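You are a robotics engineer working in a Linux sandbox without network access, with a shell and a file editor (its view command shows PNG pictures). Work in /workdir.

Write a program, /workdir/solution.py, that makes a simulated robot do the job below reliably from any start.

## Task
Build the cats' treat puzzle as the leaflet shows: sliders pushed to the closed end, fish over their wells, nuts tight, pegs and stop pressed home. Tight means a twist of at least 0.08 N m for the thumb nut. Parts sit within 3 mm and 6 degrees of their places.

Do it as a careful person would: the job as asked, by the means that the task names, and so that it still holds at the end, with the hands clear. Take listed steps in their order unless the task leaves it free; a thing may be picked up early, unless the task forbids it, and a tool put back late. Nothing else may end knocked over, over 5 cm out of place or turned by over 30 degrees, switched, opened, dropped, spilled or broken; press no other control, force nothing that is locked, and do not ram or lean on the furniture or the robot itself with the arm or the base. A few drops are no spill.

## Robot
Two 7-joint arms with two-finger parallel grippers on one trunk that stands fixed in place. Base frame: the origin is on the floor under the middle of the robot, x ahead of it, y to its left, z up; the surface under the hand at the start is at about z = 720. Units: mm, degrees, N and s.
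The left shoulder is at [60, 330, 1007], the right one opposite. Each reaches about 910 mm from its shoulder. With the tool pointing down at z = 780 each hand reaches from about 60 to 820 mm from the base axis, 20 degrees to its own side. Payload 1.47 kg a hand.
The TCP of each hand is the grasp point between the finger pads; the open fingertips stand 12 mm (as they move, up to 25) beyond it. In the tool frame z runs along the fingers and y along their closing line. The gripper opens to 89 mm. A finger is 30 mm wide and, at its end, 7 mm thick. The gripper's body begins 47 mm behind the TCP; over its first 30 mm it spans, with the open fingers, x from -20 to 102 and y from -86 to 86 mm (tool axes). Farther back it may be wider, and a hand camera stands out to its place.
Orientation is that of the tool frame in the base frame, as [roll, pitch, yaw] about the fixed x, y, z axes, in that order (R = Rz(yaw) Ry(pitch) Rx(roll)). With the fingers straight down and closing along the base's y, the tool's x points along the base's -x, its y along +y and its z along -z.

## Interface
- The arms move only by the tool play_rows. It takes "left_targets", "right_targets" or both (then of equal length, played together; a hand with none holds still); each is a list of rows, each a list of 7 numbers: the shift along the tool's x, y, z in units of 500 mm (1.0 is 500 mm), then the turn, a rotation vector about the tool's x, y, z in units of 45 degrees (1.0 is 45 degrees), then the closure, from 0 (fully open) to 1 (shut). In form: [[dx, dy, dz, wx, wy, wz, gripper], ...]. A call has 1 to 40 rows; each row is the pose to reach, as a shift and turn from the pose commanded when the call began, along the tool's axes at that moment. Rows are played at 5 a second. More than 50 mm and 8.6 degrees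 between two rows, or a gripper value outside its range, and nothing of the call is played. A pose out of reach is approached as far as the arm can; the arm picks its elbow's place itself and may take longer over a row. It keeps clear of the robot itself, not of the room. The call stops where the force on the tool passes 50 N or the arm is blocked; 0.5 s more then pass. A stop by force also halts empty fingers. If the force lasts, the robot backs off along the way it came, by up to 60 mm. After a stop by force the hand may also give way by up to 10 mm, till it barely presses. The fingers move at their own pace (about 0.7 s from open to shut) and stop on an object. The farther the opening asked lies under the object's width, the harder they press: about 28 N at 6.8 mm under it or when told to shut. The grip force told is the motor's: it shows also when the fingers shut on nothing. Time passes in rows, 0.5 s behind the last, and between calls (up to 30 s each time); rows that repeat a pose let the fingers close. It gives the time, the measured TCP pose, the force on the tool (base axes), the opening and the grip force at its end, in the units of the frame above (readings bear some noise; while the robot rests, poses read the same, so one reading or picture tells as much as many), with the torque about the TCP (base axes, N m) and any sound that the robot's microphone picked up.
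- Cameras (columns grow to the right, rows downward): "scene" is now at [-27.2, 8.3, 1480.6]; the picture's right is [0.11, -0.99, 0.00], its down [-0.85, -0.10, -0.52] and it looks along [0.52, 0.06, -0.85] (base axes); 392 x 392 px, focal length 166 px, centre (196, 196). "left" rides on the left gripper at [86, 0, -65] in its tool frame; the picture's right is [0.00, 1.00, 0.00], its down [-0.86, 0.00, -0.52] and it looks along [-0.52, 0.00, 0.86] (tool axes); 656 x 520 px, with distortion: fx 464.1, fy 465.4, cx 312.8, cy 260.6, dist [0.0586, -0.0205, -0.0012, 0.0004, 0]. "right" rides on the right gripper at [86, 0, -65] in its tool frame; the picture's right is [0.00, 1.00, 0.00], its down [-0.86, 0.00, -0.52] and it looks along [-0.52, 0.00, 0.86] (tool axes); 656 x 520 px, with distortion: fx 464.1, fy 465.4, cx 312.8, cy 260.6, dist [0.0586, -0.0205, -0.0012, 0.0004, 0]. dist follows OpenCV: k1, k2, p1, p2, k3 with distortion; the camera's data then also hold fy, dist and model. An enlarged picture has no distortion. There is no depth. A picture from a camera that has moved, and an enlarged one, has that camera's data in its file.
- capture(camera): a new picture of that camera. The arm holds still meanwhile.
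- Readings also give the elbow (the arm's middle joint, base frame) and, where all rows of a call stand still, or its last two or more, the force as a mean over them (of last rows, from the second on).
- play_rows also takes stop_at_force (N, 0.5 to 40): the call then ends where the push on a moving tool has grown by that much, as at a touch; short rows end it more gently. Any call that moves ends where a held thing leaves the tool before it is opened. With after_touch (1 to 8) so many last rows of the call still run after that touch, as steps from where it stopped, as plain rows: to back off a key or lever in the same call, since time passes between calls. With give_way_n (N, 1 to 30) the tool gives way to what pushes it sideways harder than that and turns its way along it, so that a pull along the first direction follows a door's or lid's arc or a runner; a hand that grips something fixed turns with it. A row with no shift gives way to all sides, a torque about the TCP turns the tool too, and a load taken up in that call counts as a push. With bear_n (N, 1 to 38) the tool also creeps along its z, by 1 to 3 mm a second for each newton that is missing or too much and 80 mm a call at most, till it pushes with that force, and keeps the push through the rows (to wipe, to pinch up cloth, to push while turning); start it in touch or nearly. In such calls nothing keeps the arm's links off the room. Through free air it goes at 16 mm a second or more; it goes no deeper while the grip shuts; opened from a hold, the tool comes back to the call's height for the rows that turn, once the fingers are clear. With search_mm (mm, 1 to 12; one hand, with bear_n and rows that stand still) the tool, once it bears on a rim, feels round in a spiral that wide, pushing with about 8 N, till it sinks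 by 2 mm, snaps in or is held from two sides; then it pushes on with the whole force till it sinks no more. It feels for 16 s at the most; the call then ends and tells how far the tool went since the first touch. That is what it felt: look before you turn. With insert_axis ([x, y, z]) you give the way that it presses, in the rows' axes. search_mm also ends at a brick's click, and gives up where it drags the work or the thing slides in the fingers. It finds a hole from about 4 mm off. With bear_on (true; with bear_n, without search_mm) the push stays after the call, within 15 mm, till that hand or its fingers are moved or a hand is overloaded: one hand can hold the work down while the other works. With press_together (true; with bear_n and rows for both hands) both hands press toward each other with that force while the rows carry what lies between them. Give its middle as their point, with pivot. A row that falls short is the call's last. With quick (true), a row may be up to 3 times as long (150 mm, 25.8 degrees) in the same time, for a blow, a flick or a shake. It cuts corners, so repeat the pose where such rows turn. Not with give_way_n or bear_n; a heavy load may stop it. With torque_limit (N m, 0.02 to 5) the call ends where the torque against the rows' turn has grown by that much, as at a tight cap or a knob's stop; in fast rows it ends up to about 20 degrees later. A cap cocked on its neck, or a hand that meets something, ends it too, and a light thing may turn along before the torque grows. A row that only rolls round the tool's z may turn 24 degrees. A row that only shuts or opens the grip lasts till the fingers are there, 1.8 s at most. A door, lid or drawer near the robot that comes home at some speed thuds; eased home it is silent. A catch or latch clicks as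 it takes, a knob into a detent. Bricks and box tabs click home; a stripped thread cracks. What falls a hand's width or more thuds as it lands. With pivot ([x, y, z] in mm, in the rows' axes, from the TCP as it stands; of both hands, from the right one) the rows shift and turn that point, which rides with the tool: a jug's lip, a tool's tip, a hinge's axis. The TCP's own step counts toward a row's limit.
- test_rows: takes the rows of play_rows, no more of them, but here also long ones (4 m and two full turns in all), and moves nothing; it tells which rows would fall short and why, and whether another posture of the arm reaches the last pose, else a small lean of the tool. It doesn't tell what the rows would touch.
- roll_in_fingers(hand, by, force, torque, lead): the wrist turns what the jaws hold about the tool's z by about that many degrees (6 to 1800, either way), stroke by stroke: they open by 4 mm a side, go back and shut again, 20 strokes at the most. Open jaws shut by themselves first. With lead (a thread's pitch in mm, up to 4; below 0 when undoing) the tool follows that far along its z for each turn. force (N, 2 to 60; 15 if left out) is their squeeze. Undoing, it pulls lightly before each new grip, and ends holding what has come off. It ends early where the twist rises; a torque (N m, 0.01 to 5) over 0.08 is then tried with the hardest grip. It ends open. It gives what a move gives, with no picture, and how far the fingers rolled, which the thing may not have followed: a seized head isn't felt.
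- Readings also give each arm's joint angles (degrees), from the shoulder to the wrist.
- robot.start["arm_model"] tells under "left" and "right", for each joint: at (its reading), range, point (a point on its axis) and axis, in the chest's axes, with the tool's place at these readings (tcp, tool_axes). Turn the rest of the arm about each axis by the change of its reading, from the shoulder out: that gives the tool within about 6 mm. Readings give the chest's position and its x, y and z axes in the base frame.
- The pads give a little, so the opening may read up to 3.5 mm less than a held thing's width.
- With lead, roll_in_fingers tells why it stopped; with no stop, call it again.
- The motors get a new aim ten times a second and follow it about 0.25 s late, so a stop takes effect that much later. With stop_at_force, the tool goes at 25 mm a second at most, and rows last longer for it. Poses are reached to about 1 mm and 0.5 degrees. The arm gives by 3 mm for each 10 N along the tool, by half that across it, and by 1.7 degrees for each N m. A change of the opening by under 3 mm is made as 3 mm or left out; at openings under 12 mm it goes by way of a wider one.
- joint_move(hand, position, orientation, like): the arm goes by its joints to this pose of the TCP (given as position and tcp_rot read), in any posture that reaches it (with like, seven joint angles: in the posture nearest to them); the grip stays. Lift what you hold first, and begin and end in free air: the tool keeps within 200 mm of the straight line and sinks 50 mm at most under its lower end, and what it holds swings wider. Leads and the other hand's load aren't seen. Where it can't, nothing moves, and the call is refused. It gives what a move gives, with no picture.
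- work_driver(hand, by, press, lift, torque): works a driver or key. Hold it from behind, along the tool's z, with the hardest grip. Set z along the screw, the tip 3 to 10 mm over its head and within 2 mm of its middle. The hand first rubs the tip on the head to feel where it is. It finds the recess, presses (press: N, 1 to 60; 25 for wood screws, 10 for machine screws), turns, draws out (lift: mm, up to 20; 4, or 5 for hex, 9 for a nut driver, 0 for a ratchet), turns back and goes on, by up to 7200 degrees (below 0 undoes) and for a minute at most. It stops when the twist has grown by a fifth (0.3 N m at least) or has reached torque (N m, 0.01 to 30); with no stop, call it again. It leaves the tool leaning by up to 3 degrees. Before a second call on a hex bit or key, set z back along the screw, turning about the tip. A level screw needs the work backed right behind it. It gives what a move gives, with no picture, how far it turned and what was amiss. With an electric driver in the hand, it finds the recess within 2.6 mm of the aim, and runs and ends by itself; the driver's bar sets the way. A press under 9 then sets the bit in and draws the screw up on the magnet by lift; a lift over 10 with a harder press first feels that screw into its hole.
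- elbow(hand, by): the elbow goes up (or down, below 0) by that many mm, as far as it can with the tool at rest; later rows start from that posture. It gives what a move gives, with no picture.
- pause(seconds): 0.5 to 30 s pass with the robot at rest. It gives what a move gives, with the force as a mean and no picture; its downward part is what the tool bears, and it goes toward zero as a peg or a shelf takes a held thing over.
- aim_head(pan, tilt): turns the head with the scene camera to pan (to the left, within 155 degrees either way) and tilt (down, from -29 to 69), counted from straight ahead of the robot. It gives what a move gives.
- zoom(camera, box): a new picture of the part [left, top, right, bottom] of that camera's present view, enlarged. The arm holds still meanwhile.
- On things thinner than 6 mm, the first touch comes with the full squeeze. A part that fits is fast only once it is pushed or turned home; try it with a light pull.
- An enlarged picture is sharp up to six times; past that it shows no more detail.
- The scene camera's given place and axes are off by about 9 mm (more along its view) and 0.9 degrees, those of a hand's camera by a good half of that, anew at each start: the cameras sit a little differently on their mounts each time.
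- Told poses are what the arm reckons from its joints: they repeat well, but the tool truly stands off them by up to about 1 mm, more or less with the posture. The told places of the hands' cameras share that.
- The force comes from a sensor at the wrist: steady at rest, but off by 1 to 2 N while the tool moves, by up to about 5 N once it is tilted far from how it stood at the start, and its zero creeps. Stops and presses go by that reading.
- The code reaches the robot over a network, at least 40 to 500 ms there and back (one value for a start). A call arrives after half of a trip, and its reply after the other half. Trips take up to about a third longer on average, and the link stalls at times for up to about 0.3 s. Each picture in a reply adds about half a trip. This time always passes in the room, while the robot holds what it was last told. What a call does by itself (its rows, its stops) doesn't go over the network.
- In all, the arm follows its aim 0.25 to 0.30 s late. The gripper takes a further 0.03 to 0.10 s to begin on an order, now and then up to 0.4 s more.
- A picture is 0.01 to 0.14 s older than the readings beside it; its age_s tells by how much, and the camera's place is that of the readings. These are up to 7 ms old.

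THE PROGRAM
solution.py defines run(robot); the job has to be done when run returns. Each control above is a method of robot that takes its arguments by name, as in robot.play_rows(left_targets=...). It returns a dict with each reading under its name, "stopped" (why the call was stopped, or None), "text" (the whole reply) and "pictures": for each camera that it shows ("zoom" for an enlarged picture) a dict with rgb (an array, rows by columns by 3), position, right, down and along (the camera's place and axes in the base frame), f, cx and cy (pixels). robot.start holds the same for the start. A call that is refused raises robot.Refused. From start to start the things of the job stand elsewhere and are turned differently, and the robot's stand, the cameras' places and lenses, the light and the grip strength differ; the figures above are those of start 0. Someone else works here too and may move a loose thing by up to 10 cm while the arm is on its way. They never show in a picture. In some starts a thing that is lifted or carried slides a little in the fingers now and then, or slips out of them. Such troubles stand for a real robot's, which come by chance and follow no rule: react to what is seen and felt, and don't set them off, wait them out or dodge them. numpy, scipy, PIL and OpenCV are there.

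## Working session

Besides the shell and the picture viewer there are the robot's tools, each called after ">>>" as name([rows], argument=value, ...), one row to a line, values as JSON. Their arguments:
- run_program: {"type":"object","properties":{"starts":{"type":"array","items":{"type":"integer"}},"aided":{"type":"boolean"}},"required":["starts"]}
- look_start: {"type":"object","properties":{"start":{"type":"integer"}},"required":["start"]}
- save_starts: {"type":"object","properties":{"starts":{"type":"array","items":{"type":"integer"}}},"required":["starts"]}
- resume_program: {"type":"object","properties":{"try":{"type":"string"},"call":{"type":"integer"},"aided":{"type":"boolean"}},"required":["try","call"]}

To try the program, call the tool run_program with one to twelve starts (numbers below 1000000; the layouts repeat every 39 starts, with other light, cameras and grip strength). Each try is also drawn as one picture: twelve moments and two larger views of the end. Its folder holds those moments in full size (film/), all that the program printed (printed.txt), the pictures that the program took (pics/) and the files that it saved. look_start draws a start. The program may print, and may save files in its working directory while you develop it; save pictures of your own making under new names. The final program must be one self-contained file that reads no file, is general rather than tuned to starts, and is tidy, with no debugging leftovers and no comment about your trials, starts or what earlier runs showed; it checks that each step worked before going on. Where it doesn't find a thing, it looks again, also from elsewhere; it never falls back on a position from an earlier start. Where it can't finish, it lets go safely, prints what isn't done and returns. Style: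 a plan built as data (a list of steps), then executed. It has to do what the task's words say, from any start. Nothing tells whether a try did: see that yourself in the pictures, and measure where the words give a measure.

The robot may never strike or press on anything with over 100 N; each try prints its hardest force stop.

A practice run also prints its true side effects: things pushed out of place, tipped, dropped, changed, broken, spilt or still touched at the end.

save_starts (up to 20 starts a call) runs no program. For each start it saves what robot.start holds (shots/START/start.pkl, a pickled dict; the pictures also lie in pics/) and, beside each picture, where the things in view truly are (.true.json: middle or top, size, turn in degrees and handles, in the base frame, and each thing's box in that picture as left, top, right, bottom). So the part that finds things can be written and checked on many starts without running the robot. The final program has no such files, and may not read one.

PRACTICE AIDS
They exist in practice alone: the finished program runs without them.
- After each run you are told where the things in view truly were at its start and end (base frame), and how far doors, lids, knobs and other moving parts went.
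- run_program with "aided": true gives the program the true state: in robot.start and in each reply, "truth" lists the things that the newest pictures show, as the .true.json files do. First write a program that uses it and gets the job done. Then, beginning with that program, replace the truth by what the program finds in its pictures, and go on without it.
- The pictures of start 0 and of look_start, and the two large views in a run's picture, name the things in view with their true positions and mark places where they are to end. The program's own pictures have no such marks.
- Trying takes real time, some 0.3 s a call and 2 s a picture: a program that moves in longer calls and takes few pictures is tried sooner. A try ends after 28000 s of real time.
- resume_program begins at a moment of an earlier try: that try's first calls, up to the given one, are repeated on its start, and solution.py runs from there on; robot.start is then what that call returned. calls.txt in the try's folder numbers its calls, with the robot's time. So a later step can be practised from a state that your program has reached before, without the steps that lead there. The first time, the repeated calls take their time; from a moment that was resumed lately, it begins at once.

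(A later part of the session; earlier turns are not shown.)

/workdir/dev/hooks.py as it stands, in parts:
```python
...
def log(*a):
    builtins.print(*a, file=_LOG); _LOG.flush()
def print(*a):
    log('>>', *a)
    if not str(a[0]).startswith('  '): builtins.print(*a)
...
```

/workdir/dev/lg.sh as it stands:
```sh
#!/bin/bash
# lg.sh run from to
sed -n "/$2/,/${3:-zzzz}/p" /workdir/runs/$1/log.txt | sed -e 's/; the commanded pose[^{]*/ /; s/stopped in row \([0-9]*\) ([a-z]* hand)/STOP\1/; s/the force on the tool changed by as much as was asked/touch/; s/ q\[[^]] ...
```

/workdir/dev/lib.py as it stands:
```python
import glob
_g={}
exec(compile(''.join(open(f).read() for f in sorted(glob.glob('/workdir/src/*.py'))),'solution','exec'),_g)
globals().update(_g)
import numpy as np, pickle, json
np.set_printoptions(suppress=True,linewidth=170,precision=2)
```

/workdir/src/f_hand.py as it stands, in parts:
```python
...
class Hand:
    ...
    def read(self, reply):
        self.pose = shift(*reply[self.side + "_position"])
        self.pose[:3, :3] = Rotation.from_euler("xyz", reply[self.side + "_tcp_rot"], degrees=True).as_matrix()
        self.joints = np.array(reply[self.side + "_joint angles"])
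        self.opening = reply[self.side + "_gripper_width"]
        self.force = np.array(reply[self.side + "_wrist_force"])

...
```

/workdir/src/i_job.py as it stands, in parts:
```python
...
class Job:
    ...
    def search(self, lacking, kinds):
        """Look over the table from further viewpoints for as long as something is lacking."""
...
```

```bash
cd /workdir; W=160 dev/lg.sh 013_start19 '== stop' '== peg 2' | grep -v "^feel\|^edges wood"
```

```text
== stop pressed home t=60 real=177
choose stop [ 527.  -234.4  731. ] q0.71 right table cost 12.3 lean 90 goal [ 698. -330.  731.]
#38 t86 play r n19  p[526.4,-231.3,802.3] f[-0.4,-0.1,-0.3] w36.0   
#39 capture right
seen q0.84 [-2.3  2.4  0. ] turn 0.1
#40 t88 play r n1  p[524.4,-228.5,772.3] f[0.0,0.0,0.0] w36.0   
#41 t89 play r n6 {'F': 8} p[524.3,-228.6,746.6] f[-0.3,-0.1,0.1] w36.0   
#42 t91 play r n1  p[524.3,-228.5,746.7] f[-0.3,-0.1,0.3] w21.5   
#43 t92 play r n3  p[524.4,-229.1,803.9] f[-0.2,-0.1,0.0] w21.5 T[526.0,-233.0,788.0]/90  
#45 t94 play r n6  p[697.7,-308.3,805.3] f[0.0,0.2,0.0] w21.5 T[698.0,-312.0,790.0]/90  
#46 t95 play r n2  p[697.9,-308.4,768.3] f[-0.2,0.0,0.2] w21.5 T[698.0,-312.0,753.0]/90  
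#47 capture right
held q0.71/0.71 [-0.9  0.6  0.1 -0.   0.5  0. ] true-est [ 0.6 -0.1 -0.3]
#48 t96 play r n1  p[698.9,-308.4,752.0] f[-0.5,0.1,-0.2] w21.5   
#49 t98 play r n8 {'F': 3} p[699.0,-308.6,746.7] f[-0.3,-0.1,0.5] w21.5  STOP5: touch 
#50 t99 play r n1  p[699.0,-308.6,746.6] f[-0.1,0.1,0.1] w32.5   
#51 t100 play r n3  p[697.9,-308.7,800.7] f[-0.3,-0.2,-0.2] w32.5   
choose stop [ 698. -312.  731.] q1.00 right rack cost 6.7 lean 60 goal [ 601.5 -353.9  725. ]
#52 t102 play r n1  p[699.0,-308.8,814.8] f[-0.3,-0.1,-0.2] w35.7   
#54 t104 play r n6  p[698.7,-294.0,820.7] f[-0.3,-0.4,-0.6] w35.7   
#55 t105 play r n1  p[698.5,-292.8,806.2] f[-0.2,-0.2,0.1] w35.7   
#56 capture right
seen q0.91 [2.3 0.3 0. ] turn 0.2
#57 t108 play r n1  p[700.3,-293.0,776.0] f[-0.6,-0.3,-0.4] w35.1   
#58 t109 play r n5 {'F': 8} p[700.6,-292.9,751.1] f[-0.5,-0.3,-0.3] w35.1   
#59 t111 play r n1  p[700.4,-292.9,751.1] f[-0.7,-0.2,0.0] w21.5   
#60 t113 play r n4  p[699.6,-292.5,841.4] f[-0.3,-0.2,-0.8] w21.5   
#62 t117 play r n17  p[606.3,-373.9,914.9] f[0.6,0.2,-0.2] w21.5   
#63 t118 play r n5  p[607.6,-373.6,793.4] f[0.7,-0.1,0.1] w21.5   
#64 capture right
held q0.64/0.64 [ 0.2  0.3 -0.8 -0.5 -0.1 -0. ] true-est [ 0.2  0.1 -0.8]
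edges brown q0.92 [ 0.2 -1.1  0. ] yaw -0.02
#65 t120 play r n1  p[607.7,-374.6,777.4] f[0.7,-0.2,0.4] w21.5 T[603.0,-355.0,757.0]/1  
#66 t122 play r n13 {'F': 7.0} p[607.6,-374.7,763.8] f[0.7,0.1,0.4] w21.5 T[603.0,-355.0,744.0]/0 STOP10: touch 
inserted True above 1.1 off [ 0.1 -0.3]
#67 t123 play r n1  p[607.6,-374.7,763.8] f[0.6,0.0,0.0] w32.5 T[603.0,-355.0,744.0]/0  
#68 t125 play r n3  p[607.0,-374.5,818.0] f[0.5,0.1,-0.2] w32.5 T[603.0,-355.0,744.0]/0  
choose stop [ 601.7 -355.   743. ] q1.00 right board cost 0.4 lean 0 goal [370.1  72.7 730. ]
#69 t126 play r n1  p[607.3,-374.8,840.0] f[0.6,-0.1,0.0] w36.5 T[603.0,-355.0,744.0]/0  
#71 t135 play r n40  p[596.1,-366.9,826.1] f[-0.1,0.1,0.0] w36.5 T[603.0,-355.0,744.0]/0  
#72 t139 play r n15  p[601.2,-355.5,851.5] f[-0.2,0.0,0.1] w36.5 T[603.0,-355.0,744.0]/0  
#73 t140 play r n2  p[601.7,-354.4,882.5] f[-0.2,0.1,0.0] w36.5 T[603.0,-355.0,744.0]/0  
#74 t142 join r n0  p[601.3,-354.6,882.3] f[-0.2,0.0,-0.1] w36.5 T[603.0,-355.0,744.0]/0  
#75 t143 play r n3  p[602.3,-354.9,829.7] f[0.0,0.2,0.3] w36.5 T[603.0,-355.0,744.0]/0  
#76 capture right
seen q0.94 [0.2 1.  0. ] turn 0.0
#77 t146 play r n1  p[602.4,-353.8,800.8] f[0.0,-0.1,0.2] w36.5   
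#78 t148 play r n6 {'F': 8} p[601.7,-353.8,774.8] f[-0.1,0.1,0.1] w36.5   
#79 t149 play r n1  p[601.7,-353.8,775.0] f[-0.2,0.1,0.2] w21.5   
#80 t150 play r n2  p[601.7,-353.8,813.7] f[-0.1,0.1,-0.2] w21.5   
#82 t155 play r n22  p[369.5,71.9,829.0] f[0.1,0.0,-0.2] w21.5   
#83 t156 play r n1  p[369.5,72.7,821.2] f[-0.3,0.2,0.0] w21.5   
#84 capture right
held q0.84/0.84 [-0.2  0.7  1.3  0.7  0.4 -0. ] true-est [ 0.6 -0.2 -0.5]
#85 t157 play r n1  p[369.9,72.3,802.9] f[-0.2,0.1,-0.1] w21.5 T[371.0,73.0,772.0]/1  
#86 t161 play r n18 {'F': 7.0} p[370.5,72.8,777.1] f[0.0,0.0,0.3] w21.5 T[371.0,73.0,746.0]/0 STOP17: touch 
inserted True above -1.6 off [0.1 0.1]
#87 t162 play r n1  p[371.0,72.9,777.0] f[-0.5,-1.9,5.9] w21.5 T[372.0,73.0,746.0]/0  
#88 t163 play r n1  p[371.2,72.8,776.8] f[-1.6,-2.1,10.5] w21.5 T[372.0,73.0,746.0]/1  
#89 t164 play r n1  p[370.9,72.5,775.8] f[-0.2,-2.5,13.6] w21.5 T[372.0,72.0,745.0]/0  {'heard': 'snap'}
#90 t165 play r n2  p[371.0,72.5,775.8] f[2.2,0.6,-0.5] w21.5 T[372.0,72.0,745.0]/0  
pressed 30.0 snap
#91 t166 play r n1  p[370.5,72.6,775.6] f[-0.1,0.1,-0.1] w32.5 T[372.0,72.0,745.0]/0  
#92 t167 play r n3  p[370.2,72.8,830.5] f[-0.1,0.1,-0.3] w32.5 T[372.0,72.0,745.0]/0  
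#93 capture right
sighting [-0.7  1.6  3.3  0.   0.   0. ] q0.70 shown 1.00 col 0.93
== peg 1 pressed home t=167 real=452
choose peg [ 629.2 -158.1  727.7] q0.76 right board cost 1.8 lean 60 goal [392.3  22.6 744. ]
#95 t172 play r n12  p[630.1,-170.8,807.1] f[0.3,0.3,0.1] w29.3   
#96 capture right
seen q0.88 [0.2 0.1 0. ] turn 0.2
#97 t174 play r n1  p[630.1,-172.1,775.2] f[0.4,0.4,0.0] w29.3   
#98 t176 play r n5 {'F': 8} p[630.5,-172.7,749.9] f[0.3,0.3,0.0] w29.3   
#99 t177 play r n1  p[630.4,-172.6,749.8] f[0.3,0.3,-0.1] w15.1   
#100 t178 play r n3  p[630.3,-172.9,824.4] f[0.3,0.4,-0.2] w15.1 T[630.0,-158.0,802.0]/91  
#102 t184 play r n22  p[385.9,44.1,894.6] f[-1.0,-0.3,-1.1] w15.1 T[392.0,22.0,880.0]/1 T[372.0,72.0,745.0]/0  
#103 t185 play r n4  p[386.7,44.5,809.1] f[-0.8,-0.5,-0.9] w15.1 T[393.0,23.0,794.0]/1 T[372.0,72.0,745.0]/0  
#104 capture right
held q0.75/0.75 [-1.2 -0.6 -0.4  0.6 -0.   0. ] true-est [ 1.5 -0.9 -0.4]
#105 t186 play r n1  p[388.2,44.2,792.2] f[-0.6,0.1,-0.7] w15.1 T[395.0,22.0,778.0]/1  
#106 t188 play r n11 {'F': 7.0} p[388.5,44.0,783.4] f[0.1,0.5,-3.3] w15.1 T[395.0,22.0,769.0]/2 STOP8: touch 
inserted True above 1.4 off [ 1.  -0.3]
#107 t190 play r n1  p[387.2,43.9,784.4] f[-0.8,-0.2,-1.1] w26.1 T[395.0,22.0,769.0]/2  
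#108 t191 play r n3  p[387.4,43.9,839.5] f[-0.9,-0.4,-1.4] w26.1 T[395.0,22.0,769.0]/2  
#109 t192 play r n2  p[387.5,44.0,869.3] f[-0.8,-0.2,-1.1] w33.9 T[395.0,22.0,769.0]/2  
#111 t198 play r n25  p[392.5,23.3,868.4] f[-0.5,0.3,-0.5] w33.9 T[395.0,22.0,769.0]/2  
#112 t199 play r n2  p[392.5,23.4,839.5] f[-0.4,0.3,-0.2] w33.9 T[395.0,22.0,769.0]/2  
#113 capture right
sighting [0.5 0.6 1.8 0.  0.  0. ] q0.88 shown 1.00 col 0.76
#114 t200 play r n1  p[391.9,23.0,819.7] f[0.0,0.3,0.0] w33.9 T[395.0,22.0,769.0]/2  
#115 t202 play r n6 {'F': 8} p[392.2,22.4,794.3] f[-0.4,0.3,-0.1] w33.9 T[395.0,22.0,769.0]/2  
#116 t203 play r n1  p[392.3,22.7,794.4] f[-0.3,0.4,-0.1] w15.1 T[394.0,23.0,769.0]/2  
#117 t204 play r n1  p[392.3,22.7,794.4] f[-0.2,0.2,0.0] w33.9 T[394.0,23.0,769.0]/2  
#118 t208 play r n12  p[392.4,22.0,794.4] f[-0.3,0.2,-0.2] w33.9 T[394.0,23.0,769.0]/2  
#119 t209 play r n1  p[392.2,22.0,794.4] f[-0.6,0.3,0.0] w15.1 T[393.0,23.0,769.0]/2  
#120 t210 play r n1  p[392.7,22.9,794.1] f[-1.9,-1.9,5.6] w15.1 T[393.0,24.0,769.0]/3  
#121 t210 play r n1  p[392.5,23.5,793.6] f[-1.6,0.1,9.6] w15.1 T[393.0,24.0,769.0]/5  
#122 t211 play r n1  p[392.5,23.5,792.9] f[-1.1,0.9,12.4] w15.1 T[393.0,24.0,768.0]/5  
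#123 t212 play r n1  p[392.8,21.8,791.3] f[0.7,1.5,13.3] w15.7 T[393.0,23.0,767.0]/1  
#124 t213 play r n1  p[392.6,21.9,787.8] f[1.8,1.8,11.9] w15.7 T[393.0,23.0,765.0]/2  {'heard': 'snap'}
#125 t214 play r n2  p[392.7,22.0,787.7] f[0.0,0.4,-0.1] w15.7 T[393.0,23.0,765.0]/2  
pressed 30.0 snap
#126 t215 play r n1  p[392.6,22.0,787.7] f[-0.3,0.4,-0.2] w26.1 T[393.0,23.0,765.0]/2  
#127 t216 play r n3  p[392.6,22.5,842.7] f[-0.4,0.3,-0.2] w26.1 T[393.0,23.0,765.0]/2  
#128 capture right
sighting [0.1 0.2 0.8 0.  0.  0. ] q0.92 shown 1.00 col 0.77
== peg 2 pressed home t=216 real=582
```

```bash
cd /workdir && for r in 013_start1 013_start19 013_start36; do echo "## $r"; grep -E "^==|^>>|^ choose|^  held|^  inserted|^  pressed" runs/$r/log.txt | cut -c1-130 | sed 's/  */ /g'; done
```

```text
## 013_start1
== survey t=0 real=0
== stop pressed home t=75 real=207
 choose stop [ 869.5 -149.8 731. ] q0.63 right table cost 19.8 lean 90 goal [ 730. -362. 731.]
 held q0.91/0.91 [ 0.4 0.2 -0.7 -0.1 0. -0. ] true-est [1.1 0.7 0.3]
 choose stop [ 730. -344. 731.] q1.00 right rack cost 9.0 lean 60 goal [ 606.5 -254.3 725. ]
 held q0.75/0.75 [-0.6 0.6 0.1 0.1 0.9 -0. ] true-est
 inserted True above -0.2 off [0.7 0.2]
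 choose stop [ 607.1 -256.3 743. ] q1.00 right board cost 3.0 lean 20 goal [638.7 200.8 730. ]
 held q0.81/0.81 [ 0.4 -0.4 1.1 -1.2 0.3 -0. ] true-est [0.9 0. 0.1]
 inserted True above -1.5 off [-0.3 0.2]
 pressed 30.0 snap
== peg 1 pressed home t=236 real=614
 choose peg [ 611.2 -106. 727.7] q0.70 right board cost 4.1 lean 60 goal [590.8 231.3 744. ]
 held q0.78/0.78 [-0.4 0.7 -1.1 0.2 -1.9 0. ] true-est [1.1 0.8 0.3]
 inserted True above 0.1 off [0.8 0.8]
 pressed 30.0 snap
== peg 2 pressed home t=312 real=809
 choose peg [ 808.6 -294.7 727.7] q0.74 right board cost 2.6 lean 60 goal [540.9 235.2 744. ]
 held q0.70/0.70 [-1.9 1.2 -0.6 0.3 0.4 0. ] true-est [ 1.1 1.1 -0.5]
 inserted True above 0.8 off [0.5 1.2]
 pressed 30.0 snap
== peg 3 pressed home t=391 real=1041
 choose peg [ 617.9 -165.3 727.7] q0.97 right board cost 6.9 lean 55 goal [586.8 184.5 744. ]
>> peg 3 pressed home: the right hand did not arrive: stopped in row 16 (right hand): the held thing left the tool; the commanded 
 choose peg [580.3 150.6 756.7] q0.49 left board cost 3.3 lean 60 goal [586.8 184.5 744. ]
 choose peg [580.4 151.1 756.7] q0.75 left board cost 2.3 lean 60 goal [586.8 184.5 744. ]
 held q0.82/0.82 [0.7 0. 0.8 0.1 0.7 0. ] true-est [-0.5 0.3 0.4]
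 inserted True above 1.3 off [-0.1 0. ]
 pressed 6.0 
 pressed 42.0 snap
== peg 4 pressed home t=532 real=1401
 choose peg [ 667.4 -121.1 727.7] q0.98 left table cost 10.8 lean 116 goal [730. 63.5 728.2]
>> peg 4 pressed home: the left hand did not arrive: stopped in row 4 (left hand): the held thing left the tool; the commanded pos
 choose peg [696.4 -51. 727.7] q0.99 right board cost 4.1 lean 60 goal [490.9 239. 744. ]
 held q0.77/0.77 [-1.3 -0.3 -0.4 -0.1 0.3 -0. ] true-est
 inserted True above 2.2 off [0.8 0.2]
 pressed 30.0 snap
== hands clear t=632 real=1634
>> The puzzle is built.
## 013_start19
== survey t=0 real=0
== stop pressed home t=60 real=177
 choose stop [ 527. -234.4 731. ] q0.71 right table cost 12.3 lean 90 goal [ 698. -330. 731.]
 held q0.71/0.71 [-0.9 0.6 0.1 -0. 0.5 0. ] true-est [ 0.6 -0.1 -0.3]
 choose stop [ 698. -312. 731.] q1.00 right rack cost 6.7 lean 60 goal [ 601.5 -353.9 725. ]
 held q0.64/0.64 [ 0.2 0.3 -0.8 -0.5 -0.1 -0. ] true-est [ 0.2 0.1 -0.8]
 inserted True above 1.1 off [ 0.1 -0.3]
 choose stop [ 601.7 -355. 743. ] q1.00 right board cost 0.4 lean 0 goal [370.1 72.7 730. ]
 held q0.84/0.84 [-0.2 0.7 1.3 0.7 0.4 -0. ] true-est [ 0.6 -0.2 -0.5]
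 inserted True above -1.6 off [0.1 0.1]
 pressed 30.0 snap
== peg 1 pressed home t=167 real=452
 choose peg [ 629.2 -158.1 727.7] q0.76 right board cost 1.8 lean 60 goal [392.3 22.6 744. ]
 held q0.75/0.75 [-1.2 -0.6 -0.4 0.6 -0. 0. ] true-est [ 1.5 -0.9 -0.4]
 inserted True above 1.4 off [ 1. -0.3]
 pressed 30.0 snap
== peg 2 pressed home t=216 real=582
 choose peg [ 575.4 -491.4 727.7] q0.75 right board cost 1.9 lean 60 goal [345.4 22.9 744. ]
 held q0.73/0.73 [-1.6 -0.4 -0.4 0.1 0.4 0. ] true-est [ 1.5 -1.1 -0.1]
 inserted True above 0.9 off [0.3 0.5]
 pressed 30.0 snap
== peg 3 pressed home t=270 real=722
 choose peg [ 751.5 -390.2 727.7] q1.02 right board cost 3.1 lean 60 goal [392.9 -27.2 744. ]
 held q0.64/0.64 [-0.9 -0.5 0.2 0.2 0.9 0. ] true-est [-1. -0.9 -1.1]
 inserted True above 2.9 off [0.3 0.1]
 pressed 6.0 
 pressed 42.0 snap
== peg 4 pressed home t=350 real=963
 choose peg [ 710.9 -456.8 727.7] q0.77 right board cost 3.7 lean 60 goal [392.8 -77.4 744. ]
>> peg 4 pressed home: the right hand did not arrive: stopped in row 3 (right hand): the held thing left the tool; the commanded p
 choose peg [ 679.8 -203. 727.7] q0.88 right table cost 12.3 lean 116 goal [ 366.3 -291.7 728.2]
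 held q0.63/0.63 [-0.5 -0.1 0.6 0.1 0.2 0. ] true-est [ 1.4 -0.8 1.1]
 choose peg [ 346. -280. 727.7] q1.00 left board cost 3.7 lean 60 goal [392.8 -77.4 744. ]
 held q0.85/0.85 [0.6 0.1 0.9 0.1 1. 0. ] true-est [-0.7 -0.2 2. ]
 inserted True above -1.5 off [0.2 0.2]
 pressed 30.0 snap
== hands clear t=479 real=1323
>> The puzzle is built.
## 013_start36
== survey t=0 real=0
== stop pressed home t=70 real=194
 choose stop [733.6 99.2 731. ] q0.83 right rack cost 10.3 lean 60 goal [ 633.2 -324.5 725. ]
 held q0.81/0.81 [-2. 0.3 -0.8 0.4 1.1 -0. ] true-est [-1.3 -2.5 0.9]
 inserted True above -0.6 off [0.9 0.1]
 choose stop [ 634.7 -324. 743. ] q1.00 right board cost 0.2 lean 0 goal [494.1 -43.6 730. ]
 held q0.86/0.86 [-1.3 -0.2 1.9 -0.8 0.8 -0. ] true-est [-0.1 -1.1 -1. ]
 inserted True above -1.1 off [-1.2 0.1]
 pressed 30.0 snap
== peg 1 pressed home t=158 real=424
 choose peg [734.6 4.5 727.7] q0.89 right board cost 2.9 lean 65 goal [644.3 -19.8 744. ]
 held q0.74/0.74 [-0.4 -0. 0.1 0.4 0.7 0. ] true-est [-0.8 0.5 -0.8]
 inserted False above 5.5 off [1.9 1.5]
 held q0.72/0.72 [-1.9 -0.4 0.9 0.2 2.9 -0. ] true-est [-1. 0.4 -1.6]
 inserted False above 3.9 off [0.3 0.7]
 held q0.73/0.73 [-1.3 1. 0.8 0.3 2.2 -0. ] true-est [-0.8 0.6 -2.7]
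 inserted False above 6.8 off [1.7 1.2]
>> peg 1 pressed home: the peg does not go in
 choose peg [739.5 -9.1 727.7] q1.02 right board cost 3.4 lean 65 goal [643.4 -21.2 744. ]
 held q0.76/0.76 [-0.8 -0. -0.3 0.1 0.1 0. ] true-est [-0.9 0.5 -2.1]
 inserted False above 4.3 off [0.2 1.3]
 held q0.78/0.78 [-1.9 -0.4 0.7 0.3 2.3 -0. ] true-est [-0.7 0.6 -2.7]
 inserted False above 6.7 off [1.8 1.8]
 held q0.67/0.67 [ 1. 1.1 -0.1 -0.2 -0.6 0. ] true-est [-0.9 1.4 -2.1]
 inserted False above 6.7 off [2.1 1. ]
>> peg 1 pressed home: the peg does not go in
 held q0.79/0.79 [-1.4 -1.5 0.7 0.1 2.1 -0. ] true-est [ 1.3 -1.7 -0.5]
 choose peg [738.6 -9. 727.7] q1.00 right board cost 3.3 lean 65 goal [642.4 -20.8 744. ]
>> peg 1 pressed home: the right hand did not arrive: stopped in row 6 (right hand): the held thing left the tool; the commanded p
 choose peg [642. 4.2 756.7] q0.83 left board cost 2.3 lean 60 goal [642.4 -20.8 744. ]
 held q0.72/0.72 [ 0.3 -0. 0.6 0.1 1.1 0. ] true-est [-0.6 -0.4 0.9]
 inserted True above 1.5 off [-0.2 0.2]
 pressed 30.0 snap
== peg 2 pressed home t=447 real=1330
 choose peg [ 589.6 -133.8 727.7] q0.90 right board cost 3.9 lean 60 goal [643.2 -67.5 744. ]
 held q0.67/0.67 [-0.7 0.5 -0.2 -0.7 0.2 -0. ] true-est [ 0.8 0. -1.3]
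 inserted True above 2.3 off [1.4 0.6]
 pressed 30.0 snap
== peg 3 pressed home t=504 real=1459
 choose peg [ 747.8 -242. 727.7] q0.76 right board cost 5.2 lean 35 goal [593.1 -20.6 744. ]
 held q0.69/0.69 [-2.1 0.7 -0.6 0.2 0.3 0. ] true-est [-0.2 -1.7 -0.7]
 inserted True above 2.2 off [0.6 0.3]
 pressed 6.0 
 pressed 42.0 snap
== peg 4 pressed home t=564 real=1609
 choose peg [740.9 -78. 727.7] q1.04 right table cost 12.8 lean 116 goal [ 398.3 -291.7 728.2]
 held q0.82/0.82 [-1.8 -0.6 0.5 0.1 0.8 0. ] true-est [-0.9 -0.9 -1.3]
 choose peg [ 378. -280. 727.7] q1.00 left board cost 4.2 lean 60 goal [594.1 -67.9 744. ]
 held q0.70/0.70 [0.6 0. 0.5 0.2 0.7 0. ] true-est [-0.5 -0.4 0.1]
 inserted True above 2.4 off [ 1.3 -0.2]
 pressed 30.0 
 pressed 42.0 snap
== hands clear t=712 real=2083
>> The puzzle is built.
```

```bash
cd /workdir && W=140 dev/lg.sh 013_start36 '== peg 1' 'does not go in' | grep -v "^feel" | head -64
```

```text
== peg 1 pressed home t=158 real=424
choose peg [734.6   4.5 727.7] q0.89 right board cost 2.9 lean 65 goal [644.3 -19.8 744. ]
#90 t162 play r n10  p[725.7,9.3,821.1] f[0.2,0.4,-0.4] w29.2   
#91 t164 play r n1  p[722.6,13.3,805.0] f[0.3,0.3,-0.3] w29.2   
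#92 capture right
seen q0.86 [-0.2 -0.2  0. ] turn 0.1
#93 t166 play r n1  p[724.7,11.3,776.8] f[0.2,0.3,-0.5] w29.2   
#94 t169 play r n6 {'F': 8} p[724.2,11.3,749.7] f[0.1,0.3,-0.4] w29.2   
#95 t170 play r n1  p[724.3,11.3,749.9] f[0.2,0.3,-0.3] w15.1   
#96 t172 play r n5  p[723.4,10.9,852.5] f[0.3,0.0,-1.2] w15.1 T[734.0,4.0,830.0]/91  
#98 t176 play r n16  p[649.7,-40.7,930.9] f[-1.2,0.2,-0.9] w15.1 T[643.0,-19.0,918.0]/1  
#99 t177 play r n5  p[650.7,-41.0,806.6] f[-1.4,-0.1,-0.3] w15.1 T[644.0,-19.0,794.0]/1  
#100 capture right
held q0.74/0.74 [-0.4 -0.   0.1  0.4  0.7  0. ] true-est [-0.8  0.5 -0.8]
edges wood q0.79 [-1.  -0.7  0. ] yaw -0.01
#101 t178 play r n1  p[649.9,-43.0,789.1] f[-1.4,-0.4,-0.6] w15.1 T[644.0,-21.0,777.0]/1  
#102 t180 play r n11 {'F': 7.0} p[649.6,-42.9,782.2] f[-1.2,0.0,-0.1] w15.1 T[643.0,-21.0,770.0]/1 STOP8: touch 
#103 t181 play r n2  p[648.7,-40.4,786.1] f[-1.2,0.0,-0.7] w15.1 T[642.0,-19.0,774.0]/1  
#104 t183 play r n9 {'F': 7.0} p[648.9,-40.5,784.8] f[-1.2,0.0,-0.1] w15.1 T[642.0,-19.0,772.0]/1 STOP5: touch 
#105 t184 play r n2  p[647.7,-41.9,788.8] f[-1.2,0.0,-0.5] w15.1 T[641.0,-20.0,777.0]/1  
#106 t186 play r n10 {'F': 7.0} p[647.9,-41.9,784.6] f[-1.3,0.1,-0.1] w15.1 T[641.0,-20.0,772.0]/1 STOP6: touch 
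#107 t187 play r n2  p[647.7,-43.9,788.6] f[-1.2,0.1,-0.8] w15.1 T[641.0,-22.0,777.0]/1  
#108 t188 play r n10 {'F': 7.0} p[647.8,-43.6,784.4] f[-1.4,0.1,0.0] w15.1 T[642.0,-22.0,772.0]/1 STOP6: touch 
#109 t190 play r n2  p[649.1,-43.8,788.4] f[-1.3,0.1,-0.8] w15.1 T[643.0,-22.0,777.0]/1  
#110 t191 play r n10 {'F': 7.0} p[650.3,-43.2,784.5] f[-1.3,0.2,-0.2] w15.1 T[644.0,-22.0,772.0]/3 STOP6: touch 
#111 t192 play r n2  p[650.7,-42.5,787.7] f[-1.2,-0.2,-0.8] w15.1 T[644.0,-21.0,776.0]/3  
#112 t194 play r n10 {'F': 7.0} p[652.0,-42.8,784.6] f[-1.4,-0.3,0.0] w15.1 T[646.0,-21.0,773.0]/3 STOP6: touch 
#113 t195 play r n2  p[651.0,-40.7,788.0] f[-1.2,-0.2,-0.7] w15.1 T[645.0,-19.0,776.0]/3  
#114 t197 play r n10 {'F': 7.0} p[651.2,-40.6,784.6] f[-1.1,0.0,-0.5] w15.1 T[645.0,-19.0,773.0]/3 STOP6: touch 
inserted False above 5.5 off [1.9 1.5]
#115 t198 play r n2  p[650.1,-40.7,814.0] f[-1.2,-0.2,-0.8] w15.1 T[644.0,-19.0,802.0]/3  
#117 t199 play r n1  p[649.4,-42.7,835.4] f[-1.3,-0.2,-0.6] w15.1 T[643.0,-21.0,824.0]/3  
#118 t200 play r n2  p[649.3,-42.4,806.3] f[-1.4,-0.2,-0.3] w15.1 T[643.0,-21.0,794.0]/3  
#119 capture right
held q0.72/0.72 [-1.9 -0.4  0.9  0.2  2.9 -0. ] true-est [-1.   0.4 -1.6]
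edges wood q0.90 [ 0.6 -0.3  0. ] yaw -0.07
#120 t201 play r n1  p[649.4,-42.4,787.0] f[-1.4,0.1,-1.1] w15.1 T[643.0,-20.0,776.0]/1  
#121 t203 play r n10 {'F': 7.0} p[649.7,-42.5,780.4] f[-1.0,0.0,-0.5] w15.1 T[643.0,-21.0,770.0]/1 STOP7: touch 
#122 t204 play r n2  p[648.6,-41.4,785.2] f[-1.4,0.0,-0.9] w15.1 T[642.0,-20.0,774.0]/1  
#123 t206 play r n9 {'F': 7.0} p[649.1,-40.4,783.3] f[-1.3,-0.2,-0.4] w15.1 T[642.0,-18.0,773.0]/1 STOP5: touch 
#124 t206 play r n2  p[647.7,-41.9,786.9] f[-1.2,-0.1,-1.0] w15.1 T[641.0,-20.0,776.0]/1  
#125 t208 play r n11 {'F': 7.0} p[647.2,-41.8,783.2] f[-1.3,-0.2,-0.3] w15.1 T[641.0,-20.0,773.0]/1 STOP6: touch 
#126 t209 play r n2  p[647.7,-44.2,787.5] f[-1.4,-0.1,-0.9] w15.1 T[641.0,-22.0,777.0]/1  
#127 t211 play r n11 {'F': 7.0} p[647.8,-44.3,782.9] f[-1.2,0.1,-0.4] w15.1 T[641.0,-22.0,773.0]/1 STOP6: touch 
#128 t212 play r n2  p[649.5,-44.9,787.2] f[-1.3,0.0,-0.9] w15.1 T[643.0,-23.0,776.0]/1  
#129 t214 play r n11 {'F': 7.0} p[649.3,-44.8,783.1] f[-1.6,-0.1,-0.1] w15.1 T[643.0,-23.0,772.0]/2 STOP6: touch 
#130 t215 play r n2  p[650.8,-42.9,787.0] f[-1.7,0.1,-0.6] w15.1 T[644.0,-21.0,777.0]/2  
#131 t217 play r n11 {'F': 7.0} p[651.1,-43.4,782.9] f[-1.5,0.4,-0.1] w15.1 T[644.0,-21.0,773.0]/2 STOP6: touch 
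#132 t218 play r n2  p[650.6,-41.7,787.3] f[-1.2,-0.2,-0.8] w15.1 T[644.0,-20.0,777.0]/2  
#133 t219 play r n10 {'F': 7.0} p[649.7,-41.8,780.9] f[-1.7,-0.2,-0.5] w15.1 T[643.0,-20.0,770.0]/2 STOP6: touch 
inserted False above 3.9 off [0.3 0.7]
#134 t221 play r n2  p[651.0,-41.1,812.5] f[-1.3,0.0,-0.9] w15.1 T[644.0,-19.0,802.0]/2  
#136 t222 play r n1  p[648.8,-42.2,835.1] f[-1.1,0.0,-1.1] w15.1 T[642.0,-20.0,825.0]/3  
#137 t222 play r n2  p[649.8,-42.5,804.5] f[-1.1,-0.1,-0.6] w15.1 T[643.0,-20.0,794.0]/3  
#138 capture right
held q0.73/0.73 [-1.3  1.   0.8  0.3  2.2 -0. ] true-est [-0.8  0.6 -2.7]
edges wood q0.94 [-0.5 -0.4  0. ] yaw -0.00
#139 t224 play r n1  p[649.6,-42.7,786.5] f[-1.2,-0.2,-0.5] w15.1 T[643.0,-20.0,777.0]/1  
#140 t226 play r n11 {'F': 7.0} p[649.4,-42.1,779.8] f[-1.2,0.4,-0.7] w15.1 T[643.0,-20.0,770.0]/3 STOP7: touch 
#141 t226 play r n2  p[649.7,-41.0,784.6] f[-1.3,-0.2,-0.9] w15.1 T[643.0,-19.0,775.0]/3  
#142 t228 play r n10 {'F': 7.0} p[649.4,-40.9,782.5] f[-1.5,-0.1,-0.3] w15.1 T[643.0,-18.0,773.0]/2 STOP5: touch 
#143 t229 play r n2  p[647.3,-41.9,785.9] f[-1.2,0.0,-0.9] w15.1 T[641.0,-19.0,776.0]/3  
#144 t231 play r n11 {'F': 7.0} p[647.6,-41.6,782.7] f[-1.4,0.1,-0.4] w15.1 T[641.0,-19.0,773.0]/3 STOP6: touch 
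#145 t232 play r n2  p[648.0,-44.3,786.2] f[-1.3,0.2,-1.0] w15.1 T[641.0,-22.0,776.0]/3  
```

```bash
cd /workdir && for r in 013_start1 013_start19 013_start36; do grep -B5 -A3 "#.*held thing left" runs/$r/log.txt | grep -v "feel servo" | sed 's/ q\[[^]]*\]//; s/stopped in row/STOP/; s/(.*measured one//; s/, /,/g' | cut -c1-150; echo; done; W=140 dev/lg.sh 013_start36 '== peg 4' 'hands' | grep -v "^feel" | tail -34
```

```text
   #197 t418 play r n1  p[606.4,-156.8,775.6] f[0.1,-0.7,0.1] w29.9   
   #198 t420 play r n6 {'stop_at_force': 8} p[606.8,-157.3,750.3] f[0.2,-0.7,0.0] w29.9   
   #199 t421 play r n1  p[606.7,-157.3,750.4] f[0.2,-0.6,0.4] w15.2   
   #200 t423 play r n5  p[606.5,-157.3,857.7] f[0.1,-0.6,-0.2] w15.2 T[619.0,-166.0,835.0]/91  
   #202 t427 play r n23  p[559.4,113.9,867.9] f[0.2,-0.9,-0.1] w5.9  STOP 16  
>> peg 3 pressed home: the right hand did not arrive: STOP 16 
   #203 t428 play r n1  p[559.4,114.0,867.8] f[0.2,-0.8,-0.1] w16.1   
   #204 t430 play r n2  p[558.9,113.4,908.0] f[0.5,-0.5,-0.3] w16.1   
--
   #267 t544 play l n1  p[667.1,-120.0,776.4] f[-0.1,-0.3,-0.6] w29.9   
   #268 t547 play l n6 {'stop_at_force': 8} p[667.3,-120.2,750.6] f[0.1,-0.2,-0.4] w29.9   
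   #269 t548 play l n1  p[667.4,-120.1,750.7] f[0.1,-0.3,-0.3] w15.6   
   #270 t550 play l n3  p[667.2,-119.9,809.2] f[-0.1,-0.3,-0.7] w15.6   
   #272 t552 play l n12  p[699.9,-56.7,808.3] f[-0.2,-1.0,-0.7] w5.9  STOP 4  
>> peg 4 pressed home: the left hand did not arrive: STOP 4 
   #273 t553 play l n1  p[700.1,-56.8,808.6] f[-0.1,-0.3,-0.7] w16.1   
   #274 t554 play l n3  p[699.8,-56.2,848.7] f[0.3,-0.3,-0.4] w16.1   

   #221 t367 play r n1  p[698.0,-463.1,776.3] f[-0.3,0.6,-0.1] w29.9   
   #222 t369 play r n6 {'stop_at_force': 8} p[697.9,-462.6,750.7] f[-0.3,0.4,0.0] w29.9   
   #223 t370 play r n1  p[697.9,-462.6,750.7] f[-0.2,0.4,0.0] w15.1   
   #224 t372 play r n3  p[697.0,-462.3,814.5] f[-0.2,0.7,-0.5] w15.1 T[712.0,-457.0,792.0]/91  
   #226 t373 play r n40  p[692.7,-434.1,813.5] f[-0.3,0.6,-0.4] w6.1  STOP 3  
>> peg 4 pressed home: the right hand did not arrive: STOP 3 
   #227 t374 play r n1  p[692.8,-434.2,813.8] f[-0.2,0.4,-0.2] w15.9   
   #228 t375 play r n3  p[692.7,-434.5,853.9] f[-0.2,0.5,-0.2] w15.9   

  inserted False above 6.8 off [1.7 1.2]
>> peg 1 pressed home: the peg does not go in
   #153 t242 play r n1  p[650.4,-40.9,797.1] f[-1.3,0.1,-1.1] w15.1 T[644.0,-19.0,788.0]/4  
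   #154 t245 play r n8  p[650.9,-41.3,972.5] f[-1.3,0.0,-1.1] w15.1 T[644.0,-19.0,963.0]/4  
   #156 t250 play r n16  p[727.4,8.6,911.2] f[0.1,0.1,-0.7] w15.1 T[736.0,3.0,888.0]/95  
   #157 t252 play r n6  p[727.6,7.7,771.0] f[0.0,0.2,-0.5] w6.5  STOP 6  
   #158 t253 play r n31 {'stop_at_force': 3} p[727.9,7.8,767.5] f[-0.1,0.1,-0.5] w6.5  STOP 1  
   #159 t254 play r n1  p[727.6,9.0,768.6] f[-0.1,0.1,-0.7] w16.5   
   #160 t256 play r n3  p[726.7,8.3,808.6] f[0.1,0.2,-0.9] w16.5   
--
   #243 t370 play r n5 {'stop_at_force': 8} p[730.4,-1.5,750.2] f[0.1,0.3,-0.8] w30.0   
   #244 t371 play r n1  p[730.4,-2.7,750.4] f[0.0,0.1,-0.8] w14.9   
   #245 t373 play r n5  p[729.8,-2.3,856.9] f[0.0,-0.1,-1.7] w14.9 T[740.0,-10.0,834.0]/91  
   #247 t378 play r n15  p[649.3,-42.5,934.4] f[-1.2,-0.2,-1.2] w14.9 T[643.0,-21.0,922.0]/1  
   #248 t380 play r n6  p[649.0,-42.3,805.3] f[-1.3,-0.3,-1.0] w5.7  STOP 6  
>> peg 1 pressed home: the right hand did not arrive: STOP 6 
   #249 t381 play r n1  p[649.0,-42.4,805.3] f[-1.3,-0.3,-1.0] w15.7   
   #250 t382 play r n2  p[648.6,-42.5,844.8] f[-1.3,-0.2,-1.0] w15.7   

#449 t687 play l n1  p[593.6,-67.5,790.9] f[0.7,-2.1,12.5] w15.7 T[591.0,-67.0,769.0]/9  
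#450 t688 play l n1  p[593.4,-67.7,790.7] f[-0.4,-1.7,16.0] w15.7 T[591.0,-67.0,769.0]/9  
#451 t688 play l n1  p[593.4,-68.1,787.7] f[0.4,-2.3,15.6] w15.7 T[591.0,-67.0,769.0]/8  
#452 t689 play l n1  p[593.1,-67.8,784.9] f[1.6,-3.6,15.7] w15.7 T[591.0,-67.0,769.0]/9  
#453 t690 play l n1  p[592.7,-67.4,783.0] f[1.6,-3.5,16.2] w15.7 T[591.0,-67.0,769.0]/9  
#454 t691 play l n1  p[592.5,-67.3,779.8] f[0.1,-3.3,16.6] w15.9 T[591.0,-67.0,769.0]/9  
#455 t692 play l n1  p[592.1,-67.9,775.6] f[-0.1,-3.7,15.2] w15.9 T[591.0,-67.0,769.0]/8  
#456 t692 play l n1  p[592.8,-67.4,774.8] f[-2.4,-1.7,20.1] w15.9 T[592.0,-67.0,768.0]/7  
#457 t693 play l n1  p[592.5,-67.6,774.2] f[-4.7,-0.4,23.2] w15.9 T[592.0,-67.0,768.0]/7  
#458 t694 play l n1  p[592.5,-67.6,774.2] f[-3.6,-0.6,26.9] w15.9 T[592.0,-67.0,768.0]/7  
#459 t695 play l n1  p[592.6,-67.6,774.2] f[-5.5,-1.5,28.8] w15.9 T[592.0,-67.0,768.0]/6  
#460 t696 play l n1  p[592.6,-67.6,774.2] f[-8.4,2.8,34.0] w15.9 T[592.0,-67.0,768.0]/6  
#461 t697 play l n5  p[592.7,-67.7,774.2] f[-2.5,0.3,2.1] w15.9 T[592.0,-67.0,768.0]/6  
pressed 30.0 
#462 t698 play l n1  p[593.6,-67.7,774.0] f[-0.6,0.2,0.5] w26.5 T[592.0,-67.0,768.0]/6  
#463 t699 play l n3  p[593.2,-67.1,821.0] f[-0.1,-0.1,-0.2] w26.5 T[592.0,-67.0,768.0]/6  
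#464 t700 play l n1  p[593.3,-67.3,821.5] f[0.0,0.0,0.2] w0.0 T[592.0,-67.0,768.0]/6  
#465 t702 play l n8 {'F': 3} p[593.5,-67.8,816.0] f[0.0,0.1,1.2] w0.0 T[592.0,-67.0,768.0]/5 STOP5: touch 
#466 t703 play l n1  p[593.8,-67.8,815.9] f[-0.6,-0.3,4.5] w0.0 T[592.0,-67.0,768.0]/5  
#467 t704 play l n1  p[593.9,-67.6,815.9] f[0.1,-0.9,7.3] w0.0 T[592.0,-67.0,768.0]/5  
#468 t704 play l n1  p[593.3,-67.7,815.8] f[0.4,-0.9,10.5] w0.0 T[592.0,-67.0,768.0]/5  
#469 t705 play l n1  p[593.9,-67.1,815.8] f[0.5,-0.8,13.4] w0.0 T[592.0,-67.0,768.0]/5  
#470 t706 play l n1  p[593.8,-67.5,815.3] f[1.8,-1.5,15.0] w0.0 T[592.0,-67.0,767.0]/5  
#471 t707 play l n1  p[593.6,-67.7,815.1] f[0.3,-1.1,19.5] w0.0 T[592.0,-67.0,767.0]/5  
#472 t708 play l n1  p[593.6,-67.4,812.1] f[2.9,-2.5,17.8] w0.0 T[592.0,-67.0,764.0]/6  {'heard': 'snap'}
#473 t709 play l n4  p[593.8,-67.5,812.3] f[-0.1,0.0,1.8] w0.0 T[592.0,-68.0,764.0]/5  
pressed 42.0 snap
#474 t710 play l n1  p[592.9,-66.9,822.2] f[-0.2,-0.1,-0.1] w0.0 T[592.0,-68.0,764.0]/5  
#475 t711 play l n1  p[594.1,-66.8,822.2] f[-0.2,-0.2,0.4] w25.9 T[592.0,-68.0,764.0]/5  
#476 t712 play l n3  p[593.9,-67.6,877.4] f[0.0,0.3,0.1] w25.9 T[592.0,-68.0,764.0]/5  
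#477 capture left
edges wood q0.86 [-0.1  0.1  0. ] yaw 0.19
sighting [-0.3 -0.2  4.1  0.   0.  -0. ] q0.60 shown 1.00 col 0.78
== hands clear t=712 real=2083
```

```bash
cd /workdir && cat > tmp/t11.py <<'EOF'
import re,sys
for run in sys.argv[1:]:
    L=open(f'/workdir/runs/{run}/log.txt').read().split('\n'); on=False
    for l in L:
        if l.startswith('  inserted True'): on=True; seq=[]; last=None
        elif on and (l.startswith('==') or l.startswith(' choose')):
            on=False
            if len(seq)>2: print(run[4:],' '.join(seq))
        elif on:
            m=re.search(r'n(\d+) .*p\[([^\]]*)\] f\[([^\]]*)\] w([\d.]+).*?T\[([^\]]*)\]/(\d+)',l)
            if m:
                p=eval(m.group(2)); f=eval(m.group(3)); w=float(m.group(4))
                Ts=[(eval(a),int(b)) for a,b in re.findall(r'T\[([^\]]*)\]/(\d+)',l)]
                t=min(Ts,key=lambda t:(t[0][0]-p[0])**2+(t[0][1]-p[1])**2)
                st='o' if w>24 else ('s' if w<5 else 'g')
                tok=f"{st}{t[0][2]-760:.0f}/{t[1]}"+(f"@{f[2]:.0f}" if f[2]>4 else '')+('*' if 'snap' in l else '')
                if tok!=last: seq.append(tok)
                last=tok
EOF
python tmp/t11.py 013_start1 013_start19 013_start36; W=140 dev/lg.sh 013_start36 '== peg 4' 'hands' | tail -62 | head -29
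```

```text
start1 o-14/0 g-14/0 o-14/0 g-14/0 g-14/0@4 g-14/1@8 g-14/2@11 g-15/0@14* g-15/0 o-15/0
start1 o8/1 g8/2 o8/2 g8/2 g8/2@5 g7/3@8 g5/2@8 g4/1@10* g4/0 o4/0
start1 o9/3 g9/3 o9/3 g9/1 g9/1@6 g9/1@9 g8/1@11 g4/1@9* g4/1 o4/1
start1 o10/2 g10/1 o10/1 g10/1 g10/1@4 g10/1@6 g10/1 o10/1 s10/1 s10/2 s10/1 s10/1@7 s8/1@11 s8/1@13 s4/1@11* s4/1 o4/1
start1 o10/1 g10/1 o10/1 g10/2 g10/2@5 g9/1@8 g8/1@12 g4/1@10* g4/0 o4/0
start19 g-14/0@6 g-14/1@10 g-15/0@14* g-15/0 o-15/0
start19 o9/2 g9/2 o9/2 g9/2 g9/3@6 g9/5@10 g8/5@12 g7/1@13 g5/2@12* g5/2 o5/2
start19 o9/2 g9/0 o9/0 g9/1 g9/1@6 g9/1@7 g8/1@12 g6/1@12 g4/1@12* g4/1 o4/1
start19 o9/1 g9/2 o9/2 g9/2 g9/2@7 g9/2 o9/2 s9/2 s9/2@5 s9/1@10 s8/2@12 s7/2@16 s4/2@15* s4/2 o4/2
start19 o8/3 g8/3 o8/3 g8/2 g8/2@5 g8/3@8 g5/3@8 g4/1@11* g4/1 o4/1
start36 g-14/2@6 g-14/2@10 g-14/2@14 g-14/2@19 g-15/1@18* g-15/0 o-15/0
start36 o10/2 g10/1 o10/1 g10/2 g10/1 g10/1@6 g10/1@9 g9/1@11 g8/1@14 g7/1@16 g4/3@14* g4/3 o4/3
start36 o9/2 g9/2 o9/2 g9/2 g9/2@6 g8/2@9 g8/2@11 g4/2@11* g4/2 o4/2
start36 o9/1 g9/3 o9/3 g9/3 g9/2@4 g9/2@7 g9/3 o9/3 s9/3 s9/2 s9/4 s9/3@7 s8/2@10 s8/2@13 s4/2@12* s4/3 o4/3
start36 o11/9 g11/10 o11/16 g12/9 g11/8 g10/9@5 g10/9@9 g10/9@11 g9/9@12 g9/9@16 g9/8@16 g9/9@16 g9/9@17 g9/8@15 g8/7@20 g8/7@23 g8/7@27 g8/6@29 g8/6@34 g8/6 o8/6 s8/6 s8/5 s8/5@4 s8/5@7 s8/5@10 s8/5@13 s7/5@15 s7/5@20 s4/6@18* s4/5 o4/5
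feel servo [-0.1  0.3  0. ] -> [ 0.4 -0.3  0. ]
#428 t654 play l n2  p[578.6,-85.6,788.6] f[-0.1,-0.1,-0.1] w14.9 T[594.0,-70.0,776.0]/2  
#429 t656 play l n10 {'F': 7.0} p[578.5,-86.0,785.0] f[0.1,-0.4,0.5] w14.9 T[594.0,-70.0,772.0]/1 STOP6: touch 
feel servo [-0.1 -0.  -0.3] -> [-0.2 -0.5 -0. ]
#430 t657 play l n2  p[580.4,-84.8,788.8] f[-0.1,-0.4,-0.1] w14.9 T[596.0,-69.0,776.0]/2  
#431 t659 play l n10 {'F': 7.0} p[579.7,-83.7,783.0] f[-0.8,0.6,0.4] w14.9 T[595.0,-68.0,770.0]/3 STOP6: touch 
feel servo [ 0.2 -0.5 -0.3] -> [-0.4  0.5  0. ]
inserted True above 2.4 off [ 1.3 -0.2]
#432 t660 play l n1  p[579.9,-84.1,783.1] f[-0.2,0.1,0.0] w25.9 T[597.0,-67.0,771.0]/9  
#433 t661 play l n3  p[580.0,-83.8,837.8] f[-0.5,-0.5,0.2] w25.9 T[597.0,-67.0,771.0]/9  
#434 t663 play l n3  p[580.5,-83.9,893.8] f[0.2,0.0,0.4] w34.0 T[597.0,-67.0,771.0]/9  
#436 t672 play l n40  p[594.0,-66.8,897.5] f[0.0,-0.2,0.2] w34.0 T[597.0,-67.0,771.0]/9  
#437 t673 play l n3  p[595.5,-66.9,840.1] f[0.1,-0.3,0.5] w34.0 T[597.0,-67.0,771.0]/9  
#438 capture left
edges wood q0.81 [-1.1 -0.8  0. ] yaw 0.01
sighting [ 1.4 -1.9 -1.2  0.   0.  -0. ] q0.33 shown 1.00 col 0.82
#439 t674 play l n1  p[593.3,-67.7,819.6] f[-0.3,-0.1,0.6] w34.0 T[597.0,-67.0,771.0]/9  
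#440 t676 play l n6 {'F': 8} p[593.2,-67.3,793.8] f[-0.1,-0.1,0.5] w34.0 T[597.0,-67.0,771.0]/9  
feel servo [-0.2 -0.1  0.2] -> [-0.3  0.2 -0.5]
#441 t677 play l n1  p[593.2,-67.3,793.9] f[-0.2,-0.1,0.4] w15.7 T[595.0,-65.0,771.0]/10  
#442 t678 play l n1  p[593.2,-67.3,793.9] f[0.0,-0.4,0.2] w34.3 T[595.0,-62.0,771.0]/16  
#443 t682 play l n13  p[593.5,-67.2,794.0] f[0.3,-0.2,0.1] w34.3 T[595.0,-62.0,771.0]/16  
#444 t683 play l n1  p[593.4,-67.6,794.3] f[0.1,-0.5,0.0] w15.7 T[591.0,-67.0,772.0]/9  
#445 t684 play l n1  p[593.5,-67.7,793.0] f[-0.3,-1.2,2.8] w15.7 T[591.0,-67.0,771.0]/8  
#446 t684 play l n1  p[593.3,-67.8,792.1] f[-0.6,-0.2,5.0] w15.7 T[591.0,-67.0,770.0]/9  
#447 t685 play l n1  p[593.3,-67.7,791.6] f[-2.0,-0.1,8.9] w15.7 T[591.0,-67.0,770.0]/9  
#448 t686 play l n1  p[593.3,-67.5,791.3] f[-0.9,-0.9,10.8] w15.7 T[591.0,-67.0,770.0]/9  
#449 t687 play l n1  p[593.6,-67.5,790.9] f[0.7,-2.1,12.5] w15.7 T[591.0,-67.0,769.0]/9  
#450 t688 play l n1  p[593.4,-67.7,790.7] f[-0.4,-1.7,16.0] w15.7 T[591.0,-67.0,769.0]/9  
```

```bash
cd /workdir && grep -n -E "^  edges wood|^== |survey" runs/013_start36/log.txt | tail -32 | cut -c1-120; grep " survey" runs/013_start36/log.txt | tail -1;  python dev/show.py tmp/a.png 2 1.2 013_start36:427 438
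```

```text
12:  edges wood q0.41 [0.3 5.9 0. ] yaw -0.93
13:  edges wood q0.74 [ 2.5 -0.4  0. ] yaw -0.97
26:  edges wood q0.40 [ 7.9 -8.   0. ] yaw -0.54
27:  edges wood q0.34 [ 2.3 -7.3  0. ] yaw -0.33
28:  edges wood q0.63 [ 0.7 -0.7  0. ] yaw -0.51
33: survey [567.1  64.7 720. ] -88.95420164117964 leaflet [790.  84. 720.] [array([-5.7, -1.8,  3.5,  0.1,  0.3, -0. ]),
34:== stop pressed home t=70 real=194
72:  edges wood q0.72 [ 0.4 -0.8  0. ] yaw -0.01
102:  edges wood q0.61 [ 0.3 -0.4  0. ] yaw 0.11
104:== peg 1 pressed home t=158 real=424
119:  edges wood q0.79 [-1.  -0.7  0. ] yaw -0.01
147:  edges wood q0.90 [ 0.6 -0.3  0. ] yaw -0.07
175:  edges wood q0.94 [-0.5 -0.4  0. ] yaw -0.00
222:  edges wood q0.87 [-0.3  0.4  0. ] yaw 0.06
250:  edges wood q0.91 [ 0.5 -0.1  0. ] yaw -0.03
278:  edges wood q0.94 [-1.3  0.1  0. ] yaw 0.03
348:  edges wood q0.89 [0.7 0.3 0. ] yaw -0.19
359:  edges wood q0.73 [-0.7  0.4  0. ] yaw 0.15
380:  edges wood q0.77 [-0.1 -0.4  0. ] yaw -0.03
382:== peg 2 pressed home t=447 real=1330
398:  edges wood q0.83 [-0.6  0.4  0. ] yaw -0.13
409:  edges wood q0.58 [1.1 0.9 0. ] yaw -0.08
428:  edges wood q0.69 [ 0.1 -0.6  0. ] yaw 0.04
430:== peg 3 pressed home t=504 real=1459
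446:  edges wood q0.87 [-0.2 -0.   0. ] yaw 0.02
457:  edges wood q0.79 [0.  0.2 0. ] yaw 0.22
486:  edges wood q0.83 [ 0.4 -0.5  0. ] yaw -0.17
488:== peg 4 pressed home t=564 real=1609
532:  edges wood q0.65 [0.5 1.3 0. ] yaw 0.06
561:  edges wood q0.81 [-1.1 -0.8  0. ] yaw 0.01
606:  edges wood q0.86 [-0.1  0.1  0. ] yaw 0.19
608:== hands clear t=712 real=2083
 survey [567.1  64.7 720. ] -88.95420164117964 leaflet [790.  84. 720.] [array([-5.7, -1.8,  3.5,  0.1,  0.3, -0. ]), array([2.8, 0.2, 3.8, 0.5, 0.1, 0.3])] {}Traceback (most recent call last):
  File "/workdir/dev/show.py", line 20, in <module>
    d,v=load(run,a); im=draw(d,v,z); cv2.putText(im,f"{run[4:]} {a} {d['caller'][-1]}",(4,16),0,.55,(255,0,0),2); ims.append(im)
        ~~~~^^^^^^^
  File "/workdir/dev/show.py", line 8, in load
    d=pickle.load(open(f'/workdir/runs/{run}/v{int(n):04d}.pkl','rb')); return d,View(d['pic'],d['cor'],d['gains'])
                  ~~~~^^^^^^^^^^^^^^^^^^^^^^^^^^^^^^^^^^^^^^^^^^^^^^^
FileNotFoundError: [Errno 2] No such file or directory: '/workdir/runs/013_start36/v0427.pkl'
```

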